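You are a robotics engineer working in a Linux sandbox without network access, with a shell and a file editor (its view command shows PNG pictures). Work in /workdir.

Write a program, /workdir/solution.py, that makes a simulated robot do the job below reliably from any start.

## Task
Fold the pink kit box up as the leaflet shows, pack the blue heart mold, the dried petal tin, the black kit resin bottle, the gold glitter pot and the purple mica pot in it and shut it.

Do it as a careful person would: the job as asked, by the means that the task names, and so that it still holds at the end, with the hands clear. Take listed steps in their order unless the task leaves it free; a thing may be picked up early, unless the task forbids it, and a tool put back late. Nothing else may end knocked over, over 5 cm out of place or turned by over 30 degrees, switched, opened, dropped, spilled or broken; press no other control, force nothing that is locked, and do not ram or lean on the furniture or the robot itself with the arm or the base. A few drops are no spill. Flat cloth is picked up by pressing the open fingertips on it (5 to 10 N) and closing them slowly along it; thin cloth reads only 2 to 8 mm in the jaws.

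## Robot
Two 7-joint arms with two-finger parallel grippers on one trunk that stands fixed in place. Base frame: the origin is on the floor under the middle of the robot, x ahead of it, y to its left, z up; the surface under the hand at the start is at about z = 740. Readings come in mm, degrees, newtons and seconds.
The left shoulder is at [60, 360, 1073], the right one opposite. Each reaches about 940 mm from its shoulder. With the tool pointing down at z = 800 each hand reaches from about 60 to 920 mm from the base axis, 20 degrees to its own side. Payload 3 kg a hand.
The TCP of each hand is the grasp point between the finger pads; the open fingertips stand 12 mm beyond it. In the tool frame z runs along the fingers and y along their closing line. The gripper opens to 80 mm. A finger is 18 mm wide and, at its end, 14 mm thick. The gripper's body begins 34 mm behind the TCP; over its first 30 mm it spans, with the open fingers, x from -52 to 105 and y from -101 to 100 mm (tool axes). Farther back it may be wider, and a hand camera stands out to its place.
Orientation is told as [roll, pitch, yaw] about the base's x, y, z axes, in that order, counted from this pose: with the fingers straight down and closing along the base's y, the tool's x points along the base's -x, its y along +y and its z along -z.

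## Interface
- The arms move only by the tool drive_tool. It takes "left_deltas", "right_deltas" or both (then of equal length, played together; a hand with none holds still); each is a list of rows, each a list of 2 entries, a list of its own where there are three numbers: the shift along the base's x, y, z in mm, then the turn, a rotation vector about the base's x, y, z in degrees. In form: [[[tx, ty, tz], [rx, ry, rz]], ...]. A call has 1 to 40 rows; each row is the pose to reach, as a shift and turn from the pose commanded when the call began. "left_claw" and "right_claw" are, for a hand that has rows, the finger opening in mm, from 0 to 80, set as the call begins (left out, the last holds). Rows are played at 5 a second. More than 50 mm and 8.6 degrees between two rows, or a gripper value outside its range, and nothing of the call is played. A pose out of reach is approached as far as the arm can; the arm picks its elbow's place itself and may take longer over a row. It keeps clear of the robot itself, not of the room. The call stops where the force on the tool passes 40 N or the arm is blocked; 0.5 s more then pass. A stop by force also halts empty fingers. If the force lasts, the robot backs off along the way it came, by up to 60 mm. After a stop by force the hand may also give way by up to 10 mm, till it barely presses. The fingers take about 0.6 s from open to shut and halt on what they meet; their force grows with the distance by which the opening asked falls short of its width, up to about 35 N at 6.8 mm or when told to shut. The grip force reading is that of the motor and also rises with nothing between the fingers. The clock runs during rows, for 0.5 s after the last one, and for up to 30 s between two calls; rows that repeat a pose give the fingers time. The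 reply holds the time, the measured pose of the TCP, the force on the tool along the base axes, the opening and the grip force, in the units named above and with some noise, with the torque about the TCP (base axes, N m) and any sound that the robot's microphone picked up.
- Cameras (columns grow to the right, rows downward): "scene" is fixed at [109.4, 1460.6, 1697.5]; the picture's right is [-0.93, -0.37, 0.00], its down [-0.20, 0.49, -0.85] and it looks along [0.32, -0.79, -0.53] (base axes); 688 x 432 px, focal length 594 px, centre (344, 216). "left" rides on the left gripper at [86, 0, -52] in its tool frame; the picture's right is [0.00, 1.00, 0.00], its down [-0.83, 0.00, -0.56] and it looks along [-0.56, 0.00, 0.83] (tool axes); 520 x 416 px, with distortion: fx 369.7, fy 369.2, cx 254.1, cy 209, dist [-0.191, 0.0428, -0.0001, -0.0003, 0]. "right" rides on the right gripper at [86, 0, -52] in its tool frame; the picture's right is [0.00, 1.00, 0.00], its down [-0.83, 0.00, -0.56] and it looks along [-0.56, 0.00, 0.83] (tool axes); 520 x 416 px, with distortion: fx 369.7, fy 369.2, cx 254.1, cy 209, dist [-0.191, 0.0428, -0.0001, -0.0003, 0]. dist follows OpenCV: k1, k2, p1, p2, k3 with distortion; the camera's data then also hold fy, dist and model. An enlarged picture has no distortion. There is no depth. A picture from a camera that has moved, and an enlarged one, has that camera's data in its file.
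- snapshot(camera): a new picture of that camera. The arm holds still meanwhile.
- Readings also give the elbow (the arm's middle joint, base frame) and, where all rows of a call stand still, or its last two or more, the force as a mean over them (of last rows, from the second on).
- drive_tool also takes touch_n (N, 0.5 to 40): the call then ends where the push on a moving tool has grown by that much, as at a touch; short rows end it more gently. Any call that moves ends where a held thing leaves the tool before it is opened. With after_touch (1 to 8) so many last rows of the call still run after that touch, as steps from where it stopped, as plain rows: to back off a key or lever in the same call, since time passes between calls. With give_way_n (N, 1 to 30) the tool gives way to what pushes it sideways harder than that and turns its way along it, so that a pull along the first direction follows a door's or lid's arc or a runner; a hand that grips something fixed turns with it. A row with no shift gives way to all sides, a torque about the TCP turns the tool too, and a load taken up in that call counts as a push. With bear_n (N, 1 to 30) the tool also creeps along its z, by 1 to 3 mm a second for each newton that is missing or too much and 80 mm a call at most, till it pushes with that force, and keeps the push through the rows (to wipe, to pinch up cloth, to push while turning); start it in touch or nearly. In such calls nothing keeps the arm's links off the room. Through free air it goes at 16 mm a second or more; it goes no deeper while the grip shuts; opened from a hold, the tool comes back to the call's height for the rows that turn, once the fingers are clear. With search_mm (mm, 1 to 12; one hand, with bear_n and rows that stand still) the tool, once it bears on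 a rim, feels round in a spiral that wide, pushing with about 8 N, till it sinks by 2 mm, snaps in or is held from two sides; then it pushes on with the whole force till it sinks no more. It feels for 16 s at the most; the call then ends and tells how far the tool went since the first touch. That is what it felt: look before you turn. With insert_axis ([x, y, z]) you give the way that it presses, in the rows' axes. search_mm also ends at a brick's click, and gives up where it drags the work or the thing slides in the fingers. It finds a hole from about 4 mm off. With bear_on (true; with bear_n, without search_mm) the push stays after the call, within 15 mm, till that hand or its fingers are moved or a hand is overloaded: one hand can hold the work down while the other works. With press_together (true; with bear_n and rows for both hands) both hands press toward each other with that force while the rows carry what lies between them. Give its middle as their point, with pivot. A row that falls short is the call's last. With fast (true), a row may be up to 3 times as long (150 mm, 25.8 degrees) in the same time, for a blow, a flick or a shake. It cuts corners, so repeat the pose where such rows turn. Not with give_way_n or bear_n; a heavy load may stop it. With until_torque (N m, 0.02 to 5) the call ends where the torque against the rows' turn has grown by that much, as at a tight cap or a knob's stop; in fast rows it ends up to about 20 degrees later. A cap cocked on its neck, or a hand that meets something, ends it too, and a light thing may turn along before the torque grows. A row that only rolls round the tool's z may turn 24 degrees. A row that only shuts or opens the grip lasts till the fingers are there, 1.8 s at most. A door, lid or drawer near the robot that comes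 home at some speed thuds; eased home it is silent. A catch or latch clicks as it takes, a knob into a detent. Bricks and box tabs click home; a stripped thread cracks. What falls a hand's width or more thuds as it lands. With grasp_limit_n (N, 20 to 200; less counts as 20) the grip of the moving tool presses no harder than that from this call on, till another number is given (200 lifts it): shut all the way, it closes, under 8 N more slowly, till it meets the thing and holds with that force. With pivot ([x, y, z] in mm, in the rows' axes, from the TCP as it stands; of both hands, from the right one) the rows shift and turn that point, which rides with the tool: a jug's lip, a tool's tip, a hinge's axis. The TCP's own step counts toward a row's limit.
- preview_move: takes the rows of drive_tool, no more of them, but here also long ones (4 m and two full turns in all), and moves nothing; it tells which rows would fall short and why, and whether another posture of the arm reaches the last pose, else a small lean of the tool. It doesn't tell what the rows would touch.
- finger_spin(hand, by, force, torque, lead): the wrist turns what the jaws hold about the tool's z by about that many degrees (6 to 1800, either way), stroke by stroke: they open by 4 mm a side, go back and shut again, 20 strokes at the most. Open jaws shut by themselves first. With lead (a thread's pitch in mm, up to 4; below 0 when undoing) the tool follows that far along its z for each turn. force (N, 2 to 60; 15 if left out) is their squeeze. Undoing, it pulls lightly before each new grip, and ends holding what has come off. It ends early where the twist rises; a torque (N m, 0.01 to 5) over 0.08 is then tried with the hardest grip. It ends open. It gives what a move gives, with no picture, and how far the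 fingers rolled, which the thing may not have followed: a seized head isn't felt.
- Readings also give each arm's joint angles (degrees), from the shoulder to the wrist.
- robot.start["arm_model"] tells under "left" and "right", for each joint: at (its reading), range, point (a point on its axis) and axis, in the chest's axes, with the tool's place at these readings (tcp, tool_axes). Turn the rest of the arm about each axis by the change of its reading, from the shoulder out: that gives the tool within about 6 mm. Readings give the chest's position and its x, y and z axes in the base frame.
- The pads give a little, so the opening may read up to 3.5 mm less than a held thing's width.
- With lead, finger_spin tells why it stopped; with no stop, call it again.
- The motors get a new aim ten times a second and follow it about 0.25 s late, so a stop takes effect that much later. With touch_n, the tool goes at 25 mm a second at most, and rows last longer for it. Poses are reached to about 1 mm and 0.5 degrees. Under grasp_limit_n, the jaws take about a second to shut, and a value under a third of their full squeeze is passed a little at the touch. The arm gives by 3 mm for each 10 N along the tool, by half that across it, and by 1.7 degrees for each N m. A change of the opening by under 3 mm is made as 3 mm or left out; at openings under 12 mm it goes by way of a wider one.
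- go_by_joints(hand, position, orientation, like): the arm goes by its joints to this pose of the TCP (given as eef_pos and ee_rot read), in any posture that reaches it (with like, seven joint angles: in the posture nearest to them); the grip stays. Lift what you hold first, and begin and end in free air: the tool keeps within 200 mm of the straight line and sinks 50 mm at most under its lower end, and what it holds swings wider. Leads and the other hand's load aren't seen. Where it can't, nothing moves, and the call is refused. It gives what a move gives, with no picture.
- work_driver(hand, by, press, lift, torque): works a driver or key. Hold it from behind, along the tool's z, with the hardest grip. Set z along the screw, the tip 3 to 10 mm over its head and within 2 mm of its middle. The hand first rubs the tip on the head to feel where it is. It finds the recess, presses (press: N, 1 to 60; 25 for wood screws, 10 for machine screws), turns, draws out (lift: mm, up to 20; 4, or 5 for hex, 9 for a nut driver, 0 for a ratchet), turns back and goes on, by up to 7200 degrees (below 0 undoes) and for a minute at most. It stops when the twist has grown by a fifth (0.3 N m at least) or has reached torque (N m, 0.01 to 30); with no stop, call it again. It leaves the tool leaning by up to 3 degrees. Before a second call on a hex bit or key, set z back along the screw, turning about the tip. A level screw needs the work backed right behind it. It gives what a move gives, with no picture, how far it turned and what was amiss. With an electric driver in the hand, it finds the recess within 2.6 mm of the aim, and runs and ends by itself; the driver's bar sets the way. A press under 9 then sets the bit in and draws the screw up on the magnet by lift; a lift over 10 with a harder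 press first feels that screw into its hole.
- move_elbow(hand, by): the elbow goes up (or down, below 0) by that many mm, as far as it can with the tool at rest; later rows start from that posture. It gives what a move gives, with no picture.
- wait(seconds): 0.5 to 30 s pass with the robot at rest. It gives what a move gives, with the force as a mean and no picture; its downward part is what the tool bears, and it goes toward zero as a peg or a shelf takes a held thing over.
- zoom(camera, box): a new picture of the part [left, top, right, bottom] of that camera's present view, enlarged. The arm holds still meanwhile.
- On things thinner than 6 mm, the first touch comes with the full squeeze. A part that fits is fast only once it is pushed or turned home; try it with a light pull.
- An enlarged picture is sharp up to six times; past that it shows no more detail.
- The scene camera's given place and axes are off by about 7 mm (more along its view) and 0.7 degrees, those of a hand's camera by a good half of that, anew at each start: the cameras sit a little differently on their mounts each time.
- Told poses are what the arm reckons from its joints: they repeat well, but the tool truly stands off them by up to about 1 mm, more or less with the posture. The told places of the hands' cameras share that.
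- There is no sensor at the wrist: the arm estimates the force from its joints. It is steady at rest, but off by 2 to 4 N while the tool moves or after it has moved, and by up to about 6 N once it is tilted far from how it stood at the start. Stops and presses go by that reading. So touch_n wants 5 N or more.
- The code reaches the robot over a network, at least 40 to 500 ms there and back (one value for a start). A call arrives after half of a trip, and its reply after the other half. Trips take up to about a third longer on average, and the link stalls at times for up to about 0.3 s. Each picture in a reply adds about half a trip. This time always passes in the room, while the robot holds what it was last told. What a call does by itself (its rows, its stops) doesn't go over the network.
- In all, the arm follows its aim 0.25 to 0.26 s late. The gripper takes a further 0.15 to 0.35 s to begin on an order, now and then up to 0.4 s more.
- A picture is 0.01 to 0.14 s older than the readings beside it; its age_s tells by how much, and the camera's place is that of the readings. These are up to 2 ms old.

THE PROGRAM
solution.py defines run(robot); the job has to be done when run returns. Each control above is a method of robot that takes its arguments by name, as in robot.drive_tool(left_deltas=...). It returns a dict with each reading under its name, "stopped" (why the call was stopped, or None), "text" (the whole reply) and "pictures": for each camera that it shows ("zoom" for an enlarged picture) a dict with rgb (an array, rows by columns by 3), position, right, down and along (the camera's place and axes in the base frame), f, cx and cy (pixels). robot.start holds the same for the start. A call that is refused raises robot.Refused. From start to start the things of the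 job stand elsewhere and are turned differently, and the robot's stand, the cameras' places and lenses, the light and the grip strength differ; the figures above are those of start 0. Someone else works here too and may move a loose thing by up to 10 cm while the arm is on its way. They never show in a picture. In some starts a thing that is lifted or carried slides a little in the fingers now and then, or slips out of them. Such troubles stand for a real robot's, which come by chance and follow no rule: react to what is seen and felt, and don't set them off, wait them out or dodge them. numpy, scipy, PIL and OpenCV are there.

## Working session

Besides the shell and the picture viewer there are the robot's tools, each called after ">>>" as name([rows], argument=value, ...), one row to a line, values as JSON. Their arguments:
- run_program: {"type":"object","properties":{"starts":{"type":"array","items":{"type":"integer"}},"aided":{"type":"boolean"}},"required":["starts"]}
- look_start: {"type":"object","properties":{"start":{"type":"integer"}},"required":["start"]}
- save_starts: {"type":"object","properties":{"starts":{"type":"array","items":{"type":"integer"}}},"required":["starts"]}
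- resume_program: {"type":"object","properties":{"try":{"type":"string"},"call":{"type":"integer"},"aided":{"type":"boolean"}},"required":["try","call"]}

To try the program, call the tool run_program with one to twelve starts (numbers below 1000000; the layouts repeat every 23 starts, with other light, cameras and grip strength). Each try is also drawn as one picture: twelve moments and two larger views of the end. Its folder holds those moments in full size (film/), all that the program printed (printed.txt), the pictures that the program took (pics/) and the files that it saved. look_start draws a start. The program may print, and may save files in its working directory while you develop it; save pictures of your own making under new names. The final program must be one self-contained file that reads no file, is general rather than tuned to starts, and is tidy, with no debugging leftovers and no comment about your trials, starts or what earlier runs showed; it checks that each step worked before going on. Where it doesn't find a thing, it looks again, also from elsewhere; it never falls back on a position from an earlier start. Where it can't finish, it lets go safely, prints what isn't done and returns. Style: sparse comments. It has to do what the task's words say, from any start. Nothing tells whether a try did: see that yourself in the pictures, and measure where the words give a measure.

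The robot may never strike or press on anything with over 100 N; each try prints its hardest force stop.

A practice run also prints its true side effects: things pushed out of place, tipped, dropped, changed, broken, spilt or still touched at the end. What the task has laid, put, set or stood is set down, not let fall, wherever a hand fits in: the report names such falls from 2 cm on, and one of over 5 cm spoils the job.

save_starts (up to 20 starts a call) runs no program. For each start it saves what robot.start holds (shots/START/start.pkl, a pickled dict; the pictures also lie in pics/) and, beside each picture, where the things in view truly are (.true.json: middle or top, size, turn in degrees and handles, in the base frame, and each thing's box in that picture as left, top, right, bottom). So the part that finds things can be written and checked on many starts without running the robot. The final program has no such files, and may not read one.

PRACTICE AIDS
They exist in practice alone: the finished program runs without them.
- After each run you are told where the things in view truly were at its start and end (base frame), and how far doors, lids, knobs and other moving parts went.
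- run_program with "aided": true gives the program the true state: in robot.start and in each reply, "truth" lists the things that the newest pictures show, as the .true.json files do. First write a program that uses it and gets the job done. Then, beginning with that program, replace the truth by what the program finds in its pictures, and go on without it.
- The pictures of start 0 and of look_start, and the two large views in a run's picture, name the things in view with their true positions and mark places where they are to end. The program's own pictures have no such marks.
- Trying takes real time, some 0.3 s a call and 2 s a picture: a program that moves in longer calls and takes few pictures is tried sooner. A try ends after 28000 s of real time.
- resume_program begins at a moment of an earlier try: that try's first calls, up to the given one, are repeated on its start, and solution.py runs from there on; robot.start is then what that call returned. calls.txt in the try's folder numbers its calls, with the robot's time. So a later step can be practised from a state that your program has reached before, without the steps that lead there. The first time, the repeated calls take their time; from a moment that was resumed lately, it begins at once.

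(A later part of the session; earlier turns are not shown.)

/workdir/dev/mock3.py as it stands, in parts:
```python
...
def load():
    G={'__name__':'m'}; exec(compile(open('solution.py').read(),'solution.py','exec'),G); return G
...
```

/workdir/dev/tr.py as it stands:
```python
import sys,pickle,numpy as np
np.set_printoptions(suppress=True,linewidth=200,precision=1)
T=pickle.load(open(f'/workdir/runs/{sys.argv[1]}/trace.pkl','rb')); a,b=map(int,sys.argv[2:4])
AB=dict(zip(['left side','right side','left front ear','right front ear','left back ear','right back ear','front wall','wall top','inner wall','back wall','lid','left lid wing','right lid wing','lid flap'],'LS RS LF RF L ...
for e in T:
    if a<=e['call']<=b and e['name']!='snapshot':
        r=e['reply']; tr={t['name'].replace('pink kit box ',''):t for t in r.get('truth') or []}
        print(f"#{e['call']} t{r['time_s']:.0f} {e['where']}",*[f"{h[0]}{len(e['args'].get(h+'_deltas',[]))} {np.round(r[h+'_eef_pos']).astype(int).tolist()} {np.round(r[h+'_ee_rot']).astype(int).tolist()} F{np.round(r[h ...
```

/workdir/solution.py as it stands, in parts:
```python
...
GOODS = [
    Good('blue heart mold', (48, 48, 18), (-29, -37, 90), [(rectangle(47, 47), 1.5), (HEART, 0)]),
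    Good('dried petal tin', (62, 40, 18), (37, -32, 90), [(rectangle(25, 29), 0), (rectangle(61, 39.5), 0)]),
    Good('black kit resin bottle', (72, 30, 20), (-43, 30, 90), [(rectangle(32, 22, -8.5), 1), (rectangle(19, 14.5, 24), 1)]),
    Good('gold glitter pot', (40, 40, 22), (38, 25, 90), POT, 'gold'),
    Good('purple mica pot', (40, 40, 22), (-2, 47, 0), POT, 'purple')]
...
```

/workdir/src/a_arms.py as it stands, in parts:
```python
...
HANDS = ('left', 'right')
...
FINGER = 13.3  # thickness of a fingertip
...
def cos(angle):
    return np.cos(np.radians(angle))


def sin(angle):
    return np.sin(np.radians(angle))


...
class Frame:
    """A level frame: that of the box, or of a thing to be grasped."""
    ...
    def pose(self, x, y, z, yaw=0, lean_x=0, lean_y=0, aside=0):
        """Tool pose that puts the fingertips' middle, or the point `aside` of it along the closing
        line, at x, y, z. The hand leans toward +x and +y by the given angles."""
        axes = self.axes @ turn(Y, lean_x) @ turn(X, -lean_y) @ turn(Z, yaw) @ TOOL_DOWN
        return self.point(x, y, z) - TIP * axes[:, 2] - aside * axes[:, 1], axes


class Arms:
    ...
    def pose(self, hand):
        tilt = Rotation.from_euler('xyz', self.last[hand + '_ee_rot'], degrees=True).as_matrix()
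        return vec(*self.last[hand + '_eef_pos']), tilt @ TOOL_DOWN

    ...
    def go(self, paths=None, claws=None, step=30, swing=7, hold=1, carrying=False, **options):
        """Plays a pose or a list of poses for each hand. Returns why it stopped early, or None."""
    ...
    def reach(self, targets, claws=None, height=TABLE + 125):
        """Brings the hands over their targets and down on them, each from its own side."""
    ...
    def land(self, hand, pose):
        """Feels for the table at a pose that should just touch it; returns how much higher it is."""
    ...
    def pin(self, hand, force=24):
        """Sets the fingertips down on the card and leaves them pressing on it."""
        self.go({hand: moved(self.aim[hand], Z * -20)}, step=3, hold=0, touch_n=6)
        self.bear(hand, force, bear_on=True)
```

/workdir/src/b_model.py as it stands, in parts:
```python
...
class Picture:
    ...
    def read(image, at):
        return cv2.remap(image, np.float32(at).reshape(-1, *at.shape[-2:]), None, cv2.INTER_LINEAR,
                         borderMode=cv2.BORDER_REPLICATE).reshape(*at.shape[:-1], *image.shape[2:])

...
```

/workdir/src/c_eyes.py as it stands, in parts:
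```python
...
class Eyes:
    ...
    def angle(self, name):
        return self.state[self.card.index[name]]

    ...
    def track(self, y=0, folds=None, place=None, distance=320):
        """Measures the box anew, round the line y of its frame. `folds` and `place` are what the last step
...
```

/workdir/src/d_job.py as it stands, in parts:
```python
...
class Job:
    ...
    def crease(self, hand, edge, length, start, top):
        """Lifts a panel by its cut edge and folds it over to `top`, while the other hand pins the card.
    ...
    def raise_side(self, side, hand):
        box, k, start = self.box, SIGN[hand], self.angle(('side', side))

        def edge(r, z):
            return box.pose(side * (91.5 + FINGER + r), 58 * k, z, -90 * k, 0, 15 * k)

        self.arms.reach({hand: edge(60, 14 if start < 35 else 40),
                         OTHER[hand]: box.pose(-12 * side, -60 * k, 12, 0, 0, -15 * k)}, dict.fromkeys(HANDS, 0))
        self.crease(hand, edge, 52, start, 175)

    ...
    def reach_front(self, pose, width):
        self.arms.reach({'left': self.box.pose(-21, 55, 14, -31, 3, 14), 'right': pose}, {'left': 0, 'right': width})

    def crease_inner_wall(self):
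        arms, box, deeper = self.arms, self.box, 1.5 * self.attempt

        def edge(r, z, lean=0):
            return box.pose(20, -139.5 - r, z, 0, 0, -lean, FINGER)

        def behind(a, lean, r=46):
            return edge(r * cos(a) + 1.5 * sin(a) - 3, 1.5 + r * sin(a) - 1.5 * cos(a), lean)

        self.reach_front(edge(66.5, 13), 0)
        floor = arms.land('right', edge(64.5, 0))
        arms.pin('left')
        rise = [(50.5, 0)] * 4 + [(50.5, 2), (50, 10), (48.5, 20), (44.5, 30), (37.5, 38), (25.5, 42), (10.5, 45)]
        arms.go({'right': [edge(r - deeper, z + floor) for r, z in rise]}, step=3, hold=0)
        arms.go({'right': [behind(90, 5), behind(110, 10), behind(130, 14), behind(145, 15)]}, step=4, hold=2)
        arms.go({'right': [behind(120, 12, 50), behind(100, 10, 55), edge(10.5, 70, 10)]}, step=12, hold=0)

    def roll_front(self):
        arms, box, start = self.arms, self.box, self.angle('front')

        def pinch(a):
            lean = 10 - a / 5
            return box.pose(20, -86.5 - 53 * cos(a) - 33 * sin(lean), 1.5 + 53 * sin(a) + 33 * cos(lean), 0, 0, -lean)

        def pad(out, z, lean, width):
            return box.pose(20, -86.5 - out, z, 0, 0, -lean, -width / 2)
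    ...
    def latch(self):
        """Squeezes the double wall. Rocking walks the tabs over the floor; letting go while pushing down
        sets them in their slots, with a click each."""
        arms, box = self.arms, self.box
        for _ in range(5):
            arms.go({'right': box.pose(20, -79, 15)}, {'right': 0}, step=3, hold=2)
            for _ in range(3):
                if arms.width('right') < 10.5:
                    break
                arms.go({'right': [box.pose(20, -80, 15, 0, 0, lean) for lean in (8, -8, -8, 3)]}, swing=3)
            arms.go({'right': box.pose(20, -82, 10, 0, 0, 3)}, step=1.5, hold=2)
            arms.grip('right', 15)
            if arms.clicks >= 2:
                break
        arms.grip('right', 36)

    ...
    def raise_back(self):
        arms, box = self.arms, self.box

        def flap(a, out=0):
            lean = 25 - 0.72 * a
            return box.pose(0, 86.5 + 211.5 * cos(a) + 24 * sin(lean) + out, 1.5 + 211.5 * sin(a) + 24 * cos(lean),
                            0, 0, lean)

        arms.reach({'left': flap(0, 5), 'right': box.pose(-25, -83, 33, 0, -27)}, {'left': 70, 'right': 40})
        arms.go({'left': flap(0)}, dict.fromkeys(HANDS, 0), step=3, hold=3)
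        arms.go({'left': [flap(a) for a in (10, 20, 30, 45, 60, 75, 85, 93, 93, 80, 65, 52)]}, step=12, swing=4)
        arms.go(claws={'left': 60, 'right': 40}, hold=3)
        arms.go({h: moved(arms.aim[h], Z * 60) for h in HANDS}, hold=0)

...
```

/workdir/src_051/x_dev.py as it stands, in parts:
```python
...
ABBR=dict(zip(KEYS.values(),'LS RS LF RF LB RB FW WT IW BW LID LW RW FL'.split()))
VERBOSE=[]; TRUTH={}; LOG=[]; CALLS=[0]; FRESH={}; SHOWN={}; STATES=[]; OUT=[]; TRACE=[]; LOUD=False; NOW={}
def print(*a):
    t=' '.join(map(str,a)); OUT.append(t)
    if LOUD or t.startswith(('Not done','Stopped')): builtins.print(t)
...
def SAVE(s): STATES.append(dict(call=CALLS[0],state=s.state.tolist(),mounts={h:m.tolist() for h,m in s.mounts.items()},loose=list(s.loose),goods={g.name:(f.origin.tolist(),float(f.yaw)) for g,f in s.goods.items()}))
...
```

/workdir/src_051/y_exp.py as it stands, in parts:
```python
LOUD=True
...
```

```bash
cd /workdir; python3 dev/tr.py 052_start26 87 135 FW WT IW LF RF | cut -c1-200; cat runs/052_start26/out.txt | cut -c1-220 | tail -12
```

```text
#87 t250 reach:181<reach_front:820 l13 [577, 283, 766] [-14, -5, -33] F[1, 1, 2] w0 r13 [602, 4, 765] [0, 0, -3] F[-1, 1, -1] w0 IW=-0 WT=0 FW=0 RF=83 
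#88 t252 land:210<crease_inner_wall:832 r4 [602, 6, 756] [0, 0, -3] F[0, 1, 1] w0 IW=-0 WT=0 FW=0 RF=83 
#89 t254 land:212<crease_inner_wall:832 r9 [601, 6, 753] [0, 0, -3] F[0, 0, 0] w0 IW=-0 WT=0 FW=0 RF=83 stopped in row 7 (right hand): the force
#90 t256 pin:222<crease_inner_wall:833 l7 [577, 283, 758] [-14, -5, -33] F[1, 1, 4] w0 IW=-0 WT=0 FW=0 RF=83 stopped in row 5 (left hand): the force 
#91 t259 bear:218<pin:223 l6 [578, 283, 755] [-13, -5, -33] F[-6, 1, 25] w0 IW=-0 WT=0 FW=0 RF=83 
#92 t267 crease_inner_wall:835<fold_up:1109 r35 [607, 59, 806] [0, -1, -3] F[-1, -6, 14] w0 IW=54 WT=28 FW=-0 RF=83 LF=84 
#93 t271 crease_inner_wall:836<fold_up:1109 r17 [607, 106, 778] [15, 0, -3] F[-2, -1, 2] w0 IW=121 FW=6 WT=32 RF=83 LF=84 
#94 t273 crease_inner_wall:837<fold_up:1109 r7 [604, 57, 820] [10, 0, -3] F[-1, 1, 1] w0 IW=63 WT=14 FW=1 RF=83 LF=84 
#95 t275 lift:187<withdraw:192 l4 [577, 283, 856] [-14, -5, -33] F[2, 0, 1] w0 r4 [605, 57, 865] [10, 0, -3] F[-1, 0, -1] w0 IW=63 WT=14 RF=83 FW=1 LF=84 
#96 t278 withdraw:194<track:648 l11 [614, 381, 954] [0, 0, -85] F[0, 1, 0] w80 r11 [511, 53, 953] [0, 0, 30] F[0, 0, -1] w80 IW=63 LF=84 WT=14 FW=1 
#99 t287 reach:181<reach_front:820 l13 [577, 284, 765] [-14, -4, -33] F[1, 0, 0] w0 r13 [606, 77, 786] [10, 0, -3] F[-1, 0, -2] w60 IW=63 WT=14 FW=1 RF=83 LF=84 
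#100 t289 pin:222<roll_front:858 l7 [578, 284, 758] [-14, -4, -33] F[0, 2, 2] w0 IW=63 WT=14 FW=1 RF=83 LF=84 stopped in row 5 (left hand): the force 
#101 t291 bear:218<pin:223 l6 [578, 284, 756] [-13, -5, -33] F[-5, 0, 23] w0 IW=63 WT=14 FW=1 RF=83 LF=84 
#102 t293 grip:172<roll_front:859 r4 [607, 73, 785] [9, 0, -3] F[0, -7, -2] w3 IW=64 WT=16 FW=1 RF=83 LF=84 
#103 t297 roll_front:860<fold_up:1113 r14 [608, 100, 828] [0, 0, -4] F[1, -6, 0] w3 IW=32 WT=12 FW=48 RF=83 LF=84 
#104 t300 roll_front:864<fold_up:1113 r9 [607, 100, 787] [38, 0, -3] F[-3, 1, 1] w80 IW=55 WT=14 FW=20 RF=83 LF=84 
#105 t305 roll_front:867<fold_up:1113 r22 [610, 157, 820] [38, 0, -3] F[-1, -2, 0] w80 IW=64 WT=15 FW=84 RF=89 LF=89 
#106 t307 roll_front:870<fold_up:1113 r5 [609, 143, 809] [38, 0, -3] F[-2, -1, 2] w42 WT=15 IW=64 FW=85 RF=89 LF=89 
#107 t309 roll_front:870<fold_up:1113 r4 [610, 144, 796] [35, 0, -3] F[-2, -2, 1] w42 WT=20 IW=84 FW=83 RF=88 LF=89 
#108 t311 roll_front:870<fold_up:1113 r5 [610, 146, 787] [28, 0, -3] F[-1, 1, 4] w36 WT=24 IW=102 FW=86 RF=89 LF=89 
#109 t313 roll_front:870<fold_up:1113 r5 [609, 146, 780] [20, 0, -3] F[-1, 2, 2] w31 IW=116 FW=89 WT=27 RF=90 LF=90 
#110 t315 roll_front:870<fold_up:1113 r4 [610, 145, 778] [15, 0, -3] F[-2, 2, 4] w24 IW=123 FW=90 WT=30 RF=90 LF=90 
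#111 t317 lift:187<roll_front:871 l4 [577, 284, 856] [-14, -5, -33] F[2, 1, 0] w0 IW=123 FW=90 WT=30 RF=90 LF=90 
#112 t319 roll_front:872<fold_up:1113 l4 [578, 373, 876] [-14, -4, -33] F[1, 2, 0] w0 IW=123 FW=90 WT=30 RF=90 LF=90 
#113 t321 roll_front:873<fold_up:1113 r5 [611, 148, 770] [0, 0, -3] F[-2, -3, 7] w25 IW=125 FW=90 WT=32 RF=90 LF=90 
#114 t323 latch:881<roll_front:874 r3 [610, 145, 768] [0, 0, -3] F[0, -1, 3] w10 FW=91 IW=124 WT=53 RF=90 LF=90 
#115 t325 latch:886<roll_front:874 r6 [610, 145, 768] [-2, 0, -3] F[-3, 0, 8] w9 FW=90 IW=120 WT=59 RF=90 LF=90 
#116 t328 grip:172<latch:887 r4 [610, 145, 768] [-2, 0, -3] F[-1, 0, 0] w15 FW=90 IW=120 WT=51 RF=90 LF=90 
#117 t330 latch:881<roll_front:874 r4 [610, 145, 767] [0, 0, -3] F[-1, 0, -1] w9 FW=90 IW=122 WT=58 RF=90 LF=90 
#118 t332 latch:886<roll_front:874 r6 [610, 145, 767] [-2, 0, -3] F[-1, 1, 6] w9 FW=90 IW=120 WT=60 RF=90 LF=90 
#119 t335 grip:172<latch:887 r4 [611, 145, 767] [-2, 0, -3] F[-1, -1, -1] w15 FW=90 IW=120 WT=52 RF=90 LF=90 
#120 t337 latch:881<roll_front:874 r4 [610, 145, 767] [0, 0, -3] F[-1, 0, -1] w9 FW=90 IW=121 WT=58 RF=90 LF=90 
#121 t339 latch:886<roll_front:874 r6 [610, 144, 766] [-2, 0, -3] F[0, 1, 6] w9 FW=90 IW=120 WT=60 RF=90 LF=90 
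#122 t342 grip:172<latch:887 r4 [611, 144, 766] [-2, 0, -3] F[0, 0, -1] w15 FW=90 IW=119 WT=52 RF=90 LF=90 
#123 t344 latch:881<roll_front:874 r4 [609, 145, 768] [0, 0, -3] F[-2, 0, -2] w9 FW=90 IW=121 WT=58 RF=90 LF=90 
#124 t346 latch:886<roll_front:874 r6 [610, 144, 766] [-2, 0, -3] F[-2, 0, 6] w9 FW=90 IW=120 WT=60 RF=90 LF=90 
#125 t349 grip:172<latch:887 r4 [610, 144, 766] [-2, 0, -3] F[-2, -1, -1] w15 FW=90 IW=117 WT=55 RF=90 LF=90 
#126 t351 latch:881<roll_front:874 r4 [610, 146, 767] [0, 0, -3] F[-2, 0, -1] w9 FW=90 IW=121 WT=58 RF=90 LF=90 
#127 t353 latch:886<roll_front:874 r6 [610, 144, 766] [-2, 0, -3] F[-4, 0, 7] w9 FW=90 IW=120 WT=60 RF=90 LF=90 
#128 t356 grip:172<latch:887 r4 [610, 144, 766] [-1, 0, -3] F[-2, 0, 0] w15 FW=90 IW=117 WT=55 RF=90 LF=90 
#129 t358 grip:172<latch:890 r4 [610, 144, 766] [-2, 0, -3] F[-2, 0, 0] w38 IW=104 FW=87 WT=40 RF=89 LF=89 
#130 t360 lift:187<withdraw:192 l4 [578, 373, 876] [-14, -4, -33] F[1, 2, -1] w0 r4 [610, 143, 777] [-3, 0, -3] F[-1, -1, -1] w36 IW=106 FW=87 WT=39 RF=89 LF=89 stopped in row 1 (right hand): the held
#131 t362 lift:187<withdraw:192 l4 [577, 375, 876] [-14, -4, -33] F[1, 1, 0] w0 r4 [610, 142, 864] [-3, 0, -3] F[-2, 1, -2] w37 IW=105 FW=87 WT=38 RF=89 LF=89 
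#132 t365 withdraw:194<track:648 l11 [616, 413, 953] [0, 0, -85] F[1, 1, 0] w80 r11 [514, 84, 954] [0, 0, 30] F[1, 1, -1] w80 IW=74 WT=33 LF=86 FW=51 RF=86 
#135 t376 reach:181<reach_front:820 l13 [580, 248, 766] [-14, -5, -33] F[2, 0, 0] w0 r13 [610, 60, 819] [10, 0, -3] F[-2, 1, 1] w80 WT=33 IW=74 FW=51 RF=86 LF=86 
#32 t85 box box 594,216,-7.2 err 0.2,0.7,0.8 q0.91 j3 1 33 cpu4
#46 t131 wall RS=90 RF=-38 RB=-38 box 592,218,-5.0 err 0.7,0.8,1.0 q0.95 j3 5 32 cpu5
#56 t160 in RS=85 RB=81 box 591,217,-5.1 err 0.3,0.5,0.7 q0.95 j3 10 31 cpu2
#66 t186 in LS=87 LB=82 box 592,217,-5.1 err 0.5,0.6,0.7 q0.93 j3 2 31 cpu2
#76 t214 in RF=82 box 591,218,-5.3 err 0.5,0.7,0.7 q0.93 j3 0 30 cpu2
#86 t242 in LF=84 box 594,224,-3.3 err 0.2,0.7,0.7 q0.94 j3 1 29 cpu2
#98 t278 wall WT=90(true 14) IW=-7(true 63) box 594,225,-3.2 err -0.1,0.9,0.8 q0.80 j3 3 33 cpu2
#134 t365 wall RS=90 RF=87 FW=50 WT=33 IW=76 box 598,190,-3.2 err 1.4,0.9,0.8 q0.94 j3 4 20 cpu5
#167 t446 wall box 601,152,-3.3 err 1.1,1.1,0.7 q0.94 j3 6 10 cpu6
#200 t528 wall box 605,115,-3.1 err 1.2,1.1,0.9 q0.94 j3 9 0 cpu6
#233 t610 wall RF=83 WT=29 IW=79(true 74) box 608,90,-2.3 err 0.8,0.7,0.7 q0.94 j3 12 -8 cpu5
Not done: latching the inner wall, and all that follows it
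```

```bash
cd /workdir; python3 - <<'E'
import pickle,glob,numpy as np
np.set_printoptions(suppress=True,linewidth=200,precision=1)
AB={'front wall':'FW','wall top':'WT','inner wall':'IW'}
for r in sorted(glob.glob('runs/05[12]*')):
    try: T=pickle.load(open(r+'/trace.pkl','rb'))
    except: continue
    w=[]
    for i,e in enumerate(T):
        if 'crease_inner_wall' in e['where'] and not e['where'].startswith(('reach','pin')) :
            o=e['reply']; tr={t['name'].replace('pink kit box ',''):t for t in o.get('truth') or []}
            w.append(f"z{o['right_eef_pos'][2]-752:.1f}F{np.round(o['right_wrist_force'][1:]).astype(int).tolist()}"+('' if 'land' in e['where'] else ','.join(f"{tr[k]['now']:.0f}" if k in tr else '-' for k in AB)))
    print(r[5:],'  '.join(w[1:]))
E
```

```text
051_start10 z0.4F[0, 1]  z47.7F[-5, 4]0,61,18  z26.4F[-4, 2]2,132,14  z67.8F[0, 1]1,68,6
051_start13 z0.0F[1, 0]  z46.8F[-2, 2]0,60,19  z26.3F[-1, 0]2,131,16  z68.6F[1, 0]1,67,7
051_start4 z0.3F[2, 2]  z47.6F[-4, 4]-0,63,16  z26.0F[0, 3]2,133,13  z68.2F[2, -1]1,69,4
051_start5 z0.4F[-1, 1]  z47.6F[-5, 4]-0,65,14  z26.5F[-4, 2]2,134,11  z67.5F[1, -2]1,69,3
051_start6 z0.5F[0, 0]  z47.9F[-3, 2]-0,64,14  z26.4F[1, 4]1,134,12  z67.5F[0, 0]1,70,3
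051_start8 z0.8F[0, -1]  z48.6F[-4, 2]0,64,16  z26.1F[-2, 2]1,134,13  z67.9F[1, 0]1,69,4
052_start11 z0.5F[-1, -1]  z47.4F[-5, 0]-0,58,22  z26.1F[0, 2]1,129,18  z67.0F[0, -1]1,66,8
052_start14 z0.5F[0, 2]  z47.4F[-6, 4]-0,66,14  z26.6F[-5, 5]2,134,12  z67.9F[-1, 0]1,70,3
052_start16 z0.4F[1, 0]  z47.4F[-4, 3]-0,61,18  z26.0F[-1, 3]1,131,16  z67.1F[0, -1]1,68,7
052_start24 
052_start25 z0.7F[0, 0]  z48.3F[-4, 2]-0,61,17  z26.3F[-1, 2]0,132,14  z68.1F[0, -1]1,68,5
052_start26 z0.8F[0, 0]  z54.1F[-6, 14]-0,28,54  z26.0F[-1, 2]6,32,121  z67.5F[1, 1]1,14,63
052_start30 z0.2F[1, 2]  z47.3F[-4, 2]-0,63,15  z26.7F[0, 3]1,133,12  z68.4F[2, -1]1,68,4
052_start32 z0.8F[-2, 1]  z47.5F[-4, 1]0,63,16  z26.1F[-7, 3]2,135,13  z67.9F[0, 0]1,69,4
052_start38 z0.7F[0, 1]  z47.7F[-4, 3]-0,64,15  z26.4F[-2, 0]1,134,12  z67.3F[-1, 0]1,69,3
052_start42 z0.2F[1, 1]  z47.8F[-4, 4]-0,65,15  z26.4F[-2, 2]2,134,13  z68.1F[1, 0]1,68,4
```

```bash
cd /workdir; cat > dev/seed.py <<'E'
"""usage: seed.py RUN:CALL:'code' ... ; writes src/y_exp.py and builds solution.py (job `j` is seeded from that run's states)"""
import sys,pickle,subprocess
S=[]
for a in sys.argv[1:]:
    run,call,code=a.split(':',2); call=int(call)
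    st=[s for s in pickle.load(open(f'/workdir/runs/{run}/states.pkl','rb')) if s['call']<=call][-1]
    r=[e for e in pickle.load(open(f'/workdir/runs/{run}/trace.pkl','rb')) if e['call']<=call and 'left_eef_pos' in e['reply']][-1]['reply']
    S.append(dict(key=[r['time_s'],*map(float,r['left_eef_pos']),*map(float,r['right_eef_pos'])],st=st,code=code,call=call))
open('/workdir/src/y_exp.py','w').write('''
SEEDS=%r
def _run(robot):
    global LOUD; LOUD=True
    s=robot.start; key=np.r_[s['time_s'],s['left_eef_pos'],s['right_eef_pos']]
    seed=min(SEEDS,key=lambda e:abs(key-e['key']).sum()); st=seed['st']; j=Job(robot); e=j.eyes; CALLS[0]=seed['call']
    for k in FRESH: FRESH[k]=CALLS[0]
    e.state=np.array(st['state']); e.loose=st['loose']
    for h in HANDS: e.mounts[h][:]=st['mounts'][h]
    e.goods={g:Frame(*st['goods'][g.name]) for g in GOODS if g.name in st['goods']}
    SHOWN.update({k:e.angle(k) for k in ABBR}); SAVE(e)
    try: exec(seed['code'],dict(globals(),j=j,e=e,V=lambda t:VERBOSE.extend(t.split())))
    except (Jam,GiveUp) as x: print('FAILED',x)
'''%S)
subprocess.run('bash mk.sh a_arms.py b_model.py c_goods.py c_eyes.py d_job.py x_dev.py y_exp.py',shell=True,cwd='/workdir')
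E
cp -r src src_052
python3 - <<'E'
import re
p='/workdir/src/d_job.py'; s=open(p).read()
s=s.replace("OTHER[hand]: box.pose(-12 * side, -60 * k, 12, 0, 0, -15 * k)}","OTHER[hand]: box.pose(-12 * side, -60 * k, 12, 0, -4 * side, -15 * k)}")
a=s.index("    def crease_inner_wall"); b=s.index("    def roll_front")
s=s[:a]+'''    def crease_inner_wall(self):
        box, start = self.box, self.angle('top') + self.angle('inner')

        def edge(r, z):
            return box.pose(20, -139.5 - r, z - 3, 0, 0, np.clip((r - 10) / 3, -15, 0), FINGER)

        self.reach_front(edge(66.5, 16 if start < 35 else 40), 0)
        self.crease('right', edge, 57.5, start, 145)

'''+s[b:]
s=s.replace("for _ in range(5):\n            arms.go({'right': box.pose(20, -79, 15)}","for height in 10, 10, 8, 6, 4, 4:\n            arms.go({'right': box.pose(20, -79, 15)}")
s=s.replace("box.pose(20, -82, 10, 0, 0, 3)}","box.pose(20, -82, height, 0, 0, 3)}")
a=s.index("        def flap(a, out=0)"); b=s.index("        arms.go(claws={'left': 60, 'right': 40}, hold=3)")
s=s[:a]+'''        def flap(a, rise=0, out=0):
            lean = 25 - 0.72 * a
            return box.pose(0, 86.5 + 212 * cos(a) + 24 * sin(lean) + out, 1.5 + 212 * sin(a) + 24 * cos(lean) + rise,
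                            0, 0, lean)

        arms.reach({'left': flap(0, 0, 5), 'right': box.pose(-25, -83, 33, 0, -27)}, {'left': 70, 'right': 40})
        arms.go({'left': flap(0)}, dict.fromkeys(HANDS, 0), step=3, hold=3)
        # The empty box tips up at its rear; the arc rises with it, so that the lid stays taut and unbent.
        arc = [flap(a, min(18, a / 2)) for a in (10, 20, 30, 45, 60, 75, 85, 95, 95)]
        arms.go({'left': arc + [flap(80, 10), flap(65, 4), flap(52, 2)]}, step=12, swing=4)
'''+s[b:]
open(p,'w').write(s)
E
python3 dev/seed.py "052_start24:9:V('LS left right'); j.fold_side(-1,'left')" "052_start26:86:V('FW WT IW right'); j.crease_inner_wall(); e.track(-30,{'top':66,'inner':7})" "052_start16:188:V('BW LID FL left'); _r=Arms.rows; j.arms.rows=lambda p,s,w:_r(j.arms,p,s,w); j.raise_back(); e.track(60, {'back': 20, 'lid': 12, 'flap': 47}, distance=360)"; head -12 runs/052_start24/calls.txt | cut -c1-100
```

```text
1 2.4 s drive_tool
2 2.4 s snapshot
3 2.5 s snapshot
4 6.3 s drive_tool
5 6.3 s snapshot
6 6.4 s snapshot
7 9.8 s drive_tool
8 9.9 s snapshot
9 10.0 s snapshot
10 14.2 s drive_tool
11 15.4 s drive_tool
12 17.5 s drive_tool
```

>>> resume_program(try="052_start24", call=9, aided=true)

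```text
start 24: the program ran to its end; ended at 110 s after 46 calls; force stops 3, the hardest at 40 N; side effects: none; picture: runs/053_start24/film.png
truly, at the start (base frame, mm): pink kit box middle [666.0, 219.0, 741.0], turned -22.0 degrees; blue heart mold middle [776.0, -189.0, 757.0], turned -96.0 degrees; pink kit box inside top [667.0, 221.0, 743.0], turned -22.0 degrees; dried petal tin middle [646.0, -187.0, 757.0], turned -88.0 degrees; black kit resin bottle middle [772.0, -104.0, 758.0], turned -87.0 degrees; gold glitter pot middle [682.0, -102.0, 759.0], turned -81.0 degrees; purple mica pot middle [597.0, -107.0, 759.0], turned -99.0 degrees; pink kit box left side middle [557.0, 264.0, 741.0], turned to 0.0 degrees (shut 90.0, open 0.0); pink kit box left front ear middle [514.0, 160.0, 741.0], turned to -0.0 degrees (shut 90.0, open 0.0); pink kit box front wall middle [623.0, 114.0, 741.0], turned to -0.0 degrees (shut 90.0, open 0.0); pink kit box left back ear middle [600.0, 368.0, 741.0], turned to 0.0 degrees (shut 90.0, open 0.0); pink kit box wall top middle [612.0, 87.0, 741.0], turned to -0.0 degrees (shut 90.0, open 0.0); pink kit box back wall middle [709.0, 324.0, 741.0], turned to -0.0 degrees (shut 90.0, open 0.0); pink kit box inner wall middle [601.0, 59.0, 741.0], turned to -0.0 degrees (shut 90.0, open 0.0); pink kit box right side middle [776.0, 174.0, 741.0], turned to 0.0 degrees (shut 90.0, open 0.0); kit goods board middle [687.0, -145.0, 744.0], turned -91.0 degrees
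truly, at the end (base frame, mm): pink kit box middle [676.0, 198.0, 741.0], turned -26.0 degrees; blue heart mold middle [776.0, -189.0, 757.0], turned -96.0 degrees; pink kit box inside top [676.0, 199.0, 743.0], turned -26.0 degrees; dried petal tin middle [646.0, -187.0, 757.0], turned -88.0 degrees; black kit resin bottle middle [772.0, -104.0, 758.0], turned -87.0 degrees; gold glitter pot middle [682.0, -102.0, 759.0], turned -81.0 degrees; purple mica pot middle [597.0, -107.0, 759.0], turned -99.0 degrees; pink kit box left back ear middle [624.0, 342.0, 767.0], turned to -35.7 degrees (shut 90.0, open 0.0); pink kit box inner wall middle [600.0, 43.0, 742.0], turned to 0.0 degrees (shut 90.0, open 0.0); pink kit box wall top middle [613.0, 69.0, 742.0], turned to 0.0 degrees (shut 90.0, open 0.0); pink kit box left front ear middle [530.0, 150.0, 767.0], turned to -35.7 degrees (shut 90.0, open 0.0); pink kit box front wall middle [626.0, 96.0, 742.0], turned to 0.1 degrees (shut 90.0, open 0.0); pink kit box left lid wing middle [678.0, 447.0, 742.0], turned to 0.1 degrees (shut 90.0, open 0.0); pink kit box lid middle [773.0, 396.0, 741.0], turned to 0.0 degrees (shut 90.0, open 0.0); pink kit box back wall middle [726.0, 299.0, 741.0], turned to -0.0 degrees (shut 90.0, open 0.0); pink kit box right front ear middle [732.0, 45.0, 742.0], turned to 0.0 degrees (shut 90.0, open 0.0)
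truly, parts that move: pink kit box left side turns from 90 (shut) to 0 (open) degrees: 0 at the start, 0 to 159.4 on the way, 86.5 at the end; pink kit box left front ear turns from 90 (shut) to 0 (open) degrees: -0 at the start, -72.7 to -0 on the way, -35.7 at the end; pink kit box front wall turns from 90 (shut) to 0 (open) degrees: -0 at the start, -0 to 0.1 on the way, 0.1 at the end; pink kit box left back ear turns from 90 (shut) to 0 (open) degrees: 0 at the start, -72.6 to 0 on the way, -35.7 at the end; pink kit box wall top turns from 90 (shut) to 0 (open) degrees: -0 at the start, -0 to -0 on the way, 0 at the end; pink kit box back wall turns from 90 (shut) to 0 (open) degrees: -0 at the start, -0 to 0.1 on the way, -0 at the end; pink kit box inner wall turns from 90 (shut) to 0 (open) degrees: -0 at the start, -0 to -0 on the way, 0 at the end; pink kit box right side turns from 90 (shut) to 0 (open) degrees: 0 at the start, 0 to 0.1 on the way, 0.1 at the end
 g0 [666.0, 200.0] -23.0 
 #29 track:648  lF[-1, 1, 0] w80.0 g0 rF[-2, 0, -2] w80.0 g0 [666.0, 200.0] -23.0 
#31 t49 wall box 667,200,-23.3 err 0.5,0.4,-0.3 q0.90 j3 9 10 cpu4
 #32 raise_side:786 LS=0 lF[0, 1, -1] w0.0 g19 rF[-1, 1, -1] w0.0 g19 [666.0, 200.0] -23.0 
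 #33 crease:754 LS=0 lF[0, 1, 0] w0.0 g19 rF[1, 1, 0] w0.0 g19 [666.0, 200.0] -23.0 
 #34 crease:754 LS=0 lF[0, 2, 1] w0.0 g19 rF[0, 1, 0] w0.0 g19 [666.0, 200.0] -23.0 
 #35 crease:755 LS=0 lF[0, 1, 0] w0.0 g19 rF[-2, 0, 1] w0.0 g19 [666.0, 200.0] -23.0 
 #36 pin:223 LS=0 lF[0, 1, 0] w0.0 g18 rF[-9, -6, 25] w0.0 g19 [667.0, 201.0] -23.0 
 #37 raise_side:788 LS=0 lF[1, 1, -1] w0.0 g19 rF[-1, 0, 5] w0.0 g18 [670.0, 200.0] -24.0 
   #37 !! crease:770<raise_side:788 stopped in row 5 (right hand): the force on the tool passed its limit at 40 N (the readings are from after the stop); the commanded pose is now the measured one
Stopped while raising a side wall: stopped in row 5 (right hand): the force on the tool passed its limit at 40 N (the readings are from after the stop); the commanded pose is now the measured one
 #38 withdraw:192 LS=0 lF[0, 4, -1] w0.0 g19 rF[-2, 0, -1] w0.0 g0 [669.0, 199.0] -24.0 
 #39 track:648  lF[-1, 1, -1] w80.0 g0 rF[0, 0, 0] w80.0 g0 [669.0, 199.0] -24.0 
#41 t69 wall box 670,200,-23.7 err 0.6,0.3,0.3 q0.89 j3 12 10 cpu4
 #42 raise_side:786 LS=0 lF[0, 2, -1] w0.0 g19 rF[-1, -1, 0] w0.0 g19 [669.0, 199.0] -24.0 
 #43 crease:754 LS=0 lF[1, 3, -1] w0.0 g18 rF[-1, -1, 0] w0.0 g19 [669.0, 199.0] -24.0 
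 #44 crease:754 LS=0 lF[1, 3, 0] w0.0 g19 rF[-1, -1, 0] w0.0 g19 [669.0, 199.0] -24.0 
 #45 crease:755 LS=0 lF[1, 2, 0] w0.0 g18 rF[-1, 2, 1] w0.0 g19 [670.0, 200.0] -24.0 
 #46 pin:223 LS=0 lF[1, 2, 0] w0.0 g19 rF[-9, -2, 25] w0.0 g18 [670.0, 200.0] -24.0 
 #47 raise_side:788 LS=27 lF[-10, 14, 0] w0.0 g19 rF[0, -5, 24] w0.0 g19 [678.0, 197.0] -25.0 
 #48 raise_side:788 LS=86 lF[-6, 3, 0] w0.0 g18 rF[0, -5, 25] w0.0 g19 [679.0, 197.0] -26.0 
 #49 raise_side:788 LS=155 lF[-2, -1, 19] w0.0 g18 rF[1, -4, 25] w0.0 g19 [679.0, 197.0] -26.0 
 #50 crease:777 LS=159 lF[2, -1, 14] w0.0 g19 rF[0, -4, 25] w0.0 g19 [679.0, 198.0] -26.0 
 #51 raise_side:788 LS=87 lF[1, 2, -2] w0.0 g19 rF[0, -4, 25] w0.0 g19 [679.0, 198.0] -26.0 
 #52 withdraw:192 LS=86 lF[0, 2, -2] w0.0 g19 rF[-3, 2, -2] w0.0 g20 [676.0, 198.0] -26.0 
 #53 track:648  lF[-1, 2, -2] w79.6 g0 rF[0, 0, -1] w80.0 g0 [676.0, 198.0] -26.0 
#55 t110 wall LS=87 LF=-35 LB=-35 box 676,198,-26.1 err 0.1,0.2,-0.1 q0.85 j3 13 10 cpu4
```

>>> resume_program(try="052_start26", call=86, aided=true)

```text
start 26: the program ran to its end; ended at 284 s after 13 calls; force stops 0; side effects: none; picture: runs/054_start26/film.png
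truly, at the start (base frame, mm): pink kit box middle [605.0, 142.0, 741.0], turned 5.0 degrees; blue heart mold middle [798.0, -180.0, 757.0], turned -86.0 degrees; pink kit box inside top [605.0, 144.0, 743.0], turned 5.0 degrees; dried petal tin middle [670.0, -201.0, 757.0], turned -78.0 degrees; black kit resin bottle middle [779.0, -97.0, 758.0], turned -77.0 degrees; gold glitter pot middle [691.0, -112.0, 759.0], turned -71.0 degrees; purple mica pot middle [608.0, -132.0, 759.0], turned -89.0 degrees; pink kit box back wall middle [595.0, 255.0, 741.0], turned to -0.0 degrees (shut 90.0, open 0.0); pink kit box right side middle [723.0, 153.0, 741.0], turned to 0.0 degrees (shut 90.0, open 0.0); pink kit box right back ear middle [712.0, 265.0, 741.0], turned to 0.0 degrees (shut 90.0, open 0.0); pink kit box left side middle [487.0, 131.0, 741.0], turned to -0.0 degrees (shut 90.0, open 0.0); pink kit box left back ear middle [477.0, 243.0, 741.0], turned to 0.0 degrees (shut 90.0, open 0.0); pink kit box front wall middle [616.0, 30.0, 741.0], turned to -0.0 degrees (shut 90.0, open 0.0); pink kit box lid middle [585.0, 363.0, 741.0], turned to 0.0 degrees (shut 90.0, open 0.0); pink kit box wall top middle [619.0, 0.0, 741.0], turned to -0.0 degrees (shut 90.0, open 0.0); pink kit box right front ear middle [733.0, 41.0, 741.0], turned to -0.0 degrees (shut 90.0, open 0.0)
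truly, at the end (base frame, mm): pink kit box middle [595.0, 225.0, 741.0], turned -3.0 degrees; blue heart mold middle [798.0, -180.0, 757.0], turned -86.0 degrees; pink kit box inside top [595.0, 227.0, 743.0], turned -3.0 degrees; dried petal tin middle [670.0, -201.0, 757.0], turned -78.0 degrees; black kit resin bottle middle [779.0, -97.0, 758.0], turned -77.0 degrees; gold glitter pot middle [691.0, -112.0, 759.0], turned -71.0 degrees; purple mica pot middle [608.0, -132.0, 759.0], turned -89.0 degrees; pink kit box inner wall middle [587.0, 72.0, 767.0], turned to 71.0 degrees (shut 90.0, open 0.0); pink kit box right back ear middle [665.0, 309.0, 770.0], turned to 82.2 degrees (shut 90.0, open 0.0); pink kit box left front ear middle [527.0, 143.0, 770.0], turned to 83.8 degrees (shut 90.0, open 0.0); pink kit box left back ear middle [536.0, 316.0, 770.0], turned to 82.5 degrees (shut 90.0, open 0.0); pink kit box back wall middle [602.0, 338.0, 742.0], turned to 0.0 degrees (shut 90.0, open 0.0); pink kit box lid middle [608.0, 446.0, 742.0], turned to -0.0 degrees (shut 90.0, open 0.0); pink kit box wall top middle [587.0, 82.0, 742.0], turned to 3.7 degrees (shut 90.0, open 0.0); pink kit box front wall middle [589.0, 112.0, 742.0], turned to 0.0 degrees (shut 90.0, open 0.0); pink kit box right lid wing middle [715.0, 444.0, 742.0], turned to 0.2 degrees (shut 90.0, open 0.0)
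truly, parts that move: pink kit box back wall turns from 90 (shut) to 0 (open) degrees: -0 at the start, -0.9 to 0.2 on the way, 0 at the end; pink kit box right side turns from 90 (shut) to 0 (open) degrees: 0 at the start, 0 to 159.8 on the way, 85.8 at the end; pink kit box right back ear turns from 90 (shut) to 0 (open) degrees: 0 at the start, -74.9 to 156.2 on the way, 82.2 at the end; pink kit box left side turns from 90 (shut) to 0 (open) degrees: -0 at the start, -0 to 160.6 on the way, 86.6 at the end; pink kit box left back ear turns from 90 (shut) to 0 (open) degrees: 0 at the start, -76.9 to 157.2 on the way, 82.5 at the end; pink kit box front wall turns from 90 (shut) to 0 (open) degrees: -0 at the start, -0.1 to 4.3 on the way, 0 at the end; pink kit box lid turns from 90 (shut) to 0 (open) degrees: 0 at the start, -0.2 to 0.1 on the way, -0 at the end; pink kit box wall top turns from 90 (shut) to 0 (open) degrees: -0 at the start, -0 to 15.4 on the way, 3.7 at the end
 #87 reach_front:820 FW=0 WT=0 IW=-0 rF[-2, 1, -1] w0.0 g26 [594.0, 223.0] -4.0 
 #88 crease:754 FW=0 WT=0 IW=-0 rF[-1, 1, 0] w0.0 g25 [594.0, 223.0] -4.0 
 #89 crease:754 FW=0 WT=0 IW=-0 rF[-1, 1, 0] w0.0 g25 [594.0, 223.0] -4.0 
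 #90 crease:755 FW=0 WT=0 IW=-0 rF[-1, 1, 0] w0.0 g26 [594.0, 223.0] -4.0 
 #91 pin:223 FW=0 WT=0 IW=-0 rF[-1, 1, 0] w0.0 g25 [594.0, 223.0] -4.0 
 #92 crease_inner_wall:829 FW=-0 WT=15 IW=23 rF[-1, -13, 6] w0.0 g26 [596.0, 226.0] -4.0 
 #93 crease_inner_wall:829 FW=4 WT=14 IW=70 rF[-1, -1, 1] w0.0 g25 [597.0, 227.0] -3.0 
 #94 crease_inner_wall:829 FW=4 WT=12 IW=136 rF[-2, -1, 2] w0.0 g26 [597.0, 227.0] -3.0 
 #95 crease_inner_wall:829 FW=-0 WT=4 IW=71 rF[-1, 0, -1] w0.0 g25 [597.0, 227.0] -3.0 
 #96 withdraw:192 FW=0 WT=4 IW=71 rF[-1, 0, -2] w0.0 g26 [595.0, 225.0] -3.0 
 #97 track:648 FW=0 WT=4 IW=71 rF[-2, 1, -2] w79.5 g0 [595.0, 225.0] -3.0 
#99 t282  WT=56(true 4) IW=31(true 71) box 595,226,-2.8 err 0.1,0.5,0.2 q0.86 j3 3 29 cpu2
```

>>> resume_program(try="052_start16", call=188, aided=true)

```text
start 16: the program ran to its end; ended at 524 s after 10 calls; force stops 0; side effects: none; picture: runs/055_start16/film.png
truly, at the start (base frame, mm): pink kit box middle [609.0, 185.0, 741.0], turned 7.0 degrees; blue heart mold middle [736.0, -196.0, 757.0], turned -101.0 degrees; pink kit box inside top [609.0, 187.0, 743.0], turned 7.0 degrees; dried petal tin middle [607.0, -182.0, 757.0], turned -93.0 degrees; black kit resin bottle middle [740.0, -111.0, 758.0], turned -92.0 degrees; gold glitter pot middle [651.0, -101.0, 759.0], turned -86.0 degrees; purple mica pot middle [566.0, -98.0, 759.0], turned -104.0 degrees; pink kit box left side middle [491.0, 172.0, 741.0], turned to -0.0 degrees (shut 90.0, open 0.0); pink kit box left back ear middle [479.0, 283.0, 741.0], turned to 0.0 degrees (shut 90.0, open 0.0); pink kit box back wall middle [596.0, 298.0, 741.0], turned to -0.0 degrees (shut 90.0, open 0.0); kit goods board middle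 [651.0, -144.0, 744.0], turned -96.0 degrees; pink kit box left front ear middle [505.0, 60.0, 741.0], turned to -0.0 degrees (shut 90.0, open 0.0); pink kit box front wall middle [622.0, 73.0, 741.0], turned to -0.0 degrees (shut 90.0, open 0.0); pink kit box wall top middle [625.0, 43.0, 741.0], turned to -0.0 degrees (shut 90.0, open 0.0); pink kit box right side middle [726.0, 199.0, 741.0], turned to 0.0 degrees (shut 90.0, open 0.0); pink kit box left lid wing middle [476.0, 396.0, 741.0], turned to 0.0 degrees (shut 90.0, open 0.0)
truly, at the end (base frame, mm): pink kit box middle [607.0, 87.0, 741.0], turned -8.0 degrees; blue heart mold middle [736.0, -196.0, 757.0], turned -101.0 degrees; pink kit box inside top [607.0, 88.0, 743.0], turned -8.0 degrees; dried petal tin middle [607.0, -182.0, 757.0], turned -93.0 degrees; black kit resin bottle middle [740.0, -111.0, 758.0], turned -92.0 degrees; gold glitter pot middle [651.0, -101.0, 759.0], turned -86.0 degrees; purple mica pot middle [566.0, -98.0, 759.0], turned -104.0 degrees; pink kit box lid flap middle [644.0, 356.0, 877.0], turned to 46.2 degrees (shut 90.0, open 0.0); pink kit box lid middle [635.0, 287.0, 808.0], turned to 13.1 degrees (shut 90.0, open 0.0); pink kit box left lid wing middle [549.0, 290.0, 827.0], turned to 94.8 degrees (shut 90.0, open 0.0); pink kit box right lid wing middle [718.0, 267.0, 827.0], turned to 96.4 degrees (shut 90.0, open 0.0); pink kit box wall top middle [596.0, 4.0, 795.0], turned to 84.8 degrees (shut 90.0, open 0.0); pink kit box left front ear middle [534.0, 13.0, 768.0], turned to 89.6 degrees (shut 90.0, open 0.0); pink kit box inner wall middle [596.0, 8.0, 769.0], turned to 94.4 degrees (shut 90.0, open 0.0); pink kit box front wall middle [595.0, 1.0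, 768.0], turned to 89.5 degrees (shut 90.0, open 0.0); pink kit box left side middle [516.0, 99.0, 768.0], turned to 89.3 degrees (shut 90.0, open 0.0)
truly, parts that move: pink kit box left side turns from 90 (shut) to 0 (open) degrees: -0 at the start, -0 to 160.2 on the way, 89.3 at the end; pink kit box left back ear turns from 90 (shut) to 0 (open) degrees: 0 at the start, -75.3 to 156.2 on the way, 83.1 at the end; pink kit box back wall turns from 90 (shut) to 0 (open) degrees: -0 at the start, -0.8 to 1.1 on the way, -0 at the end; pink kit box left front ear turns from 90 (shut) to 0 (open) degrees: -0 at the start, -75.4 to 157 on the way, 89.6 at the end; pink kit box front wall turns from 90 (shut) to 0 (open) degrees: -0 at the start, -0 to 90.5 on the way, 89.5 at the end; pink kit box wall top turns from 90 (shut) to 0 (open) degrees: -0 at the start, -0 to 131.2 on the way, 84.8 at the end; pink kit box right side turns from 90 (shut) to 0 (open) degrees: 0 at the start, 0 to 159.6 on the way, 89 at the end; pink kit box left lid wing turns from 90 (shut) to 0 (open) degrees: 0 at the start, 0 to 172 on the way, 94.8 at the end
 #189 raise_back:914 LID=0 FL=56 lF[0, 0, 0] w70.0 g0 [607.0, 86.0] -8.0 
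 #190 _run:1254 LID=1 FL=65 lF[-1, 3, 0] w2.8 g22 [607.0, 84.0] -8.0 
 #191 _run:1254 LID=26 FL=32 lF[1, -1, 0] w2.8 g22 [608.0, 89.0] -8.0 5
 #192 _run:1254 LID=20 FL=45 lF[1, 0, 0] w2.8 g22 [607.0, 87.0] -8.0 
 #193 _run:1254 LID=13 FL=46 lF[0, 1, 1] w59.6 g0 [607.0, 87.0] -8.0 
 #194 _run:1254 LID=13 FL=46 lF[2, 0, -1] w59.6 g0 [607.0, 87.0] -8.0 
 #195 withdraw:192 LID=13 FL=46 lF[1, 0, 2] w59.6 g0 [607.0, 87.0] -8.0 
 #196 track:648 LID=13 FL=46 lF[0, -1, 1] w79.6 g0 [607.0, 87.0] -8.0 
#198 t523  BW=24 LID=11 FL=46 box 607,88,-7.8 err 0.1,1.0,0.2 q0.93 j3 -14 2 cpu4
```

```bash
cd /workdir; cat > dev/ex1.txt <<'E'
arms=j.arms; box=j.box; k=1; side=-1
def edge(r,z,box=box): return box.pose(-(91.5+FINGER+r),58,z,-90,0,15)
for lx,force in (0,25),(0,25):
    arms.reach({'left':edge(60,14),'right':box.pose(12,-60,12,0,lx,-15)},dict.fromkeys(HANDS,0))
    fl=3+arms.land('left',edge(59,3)); arms.pin('right',force)
    try:
        for r in (59,59,59,56,54,52,50,48,46,44):
            arms.go({'left':edge(r,fl)},step=4,hold=0); o=arms.last
            print(r,'L',o['left_wrist_force'],'R',o['right_wrist_force'],o['right_torque'],o['right_eef_pos'],o['right_ee_rot'],o['right_width'],o['right_gripper_force'])
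    except Jam as x: print(r,arms.last['text'][:1500])
    e.track(0); box=j.box; edge.__defaults__=(box,)
E
python3 dev/seed.py "052_start24:9:$(cat dev/ex1.txt)"
```

```text
(no output)
```

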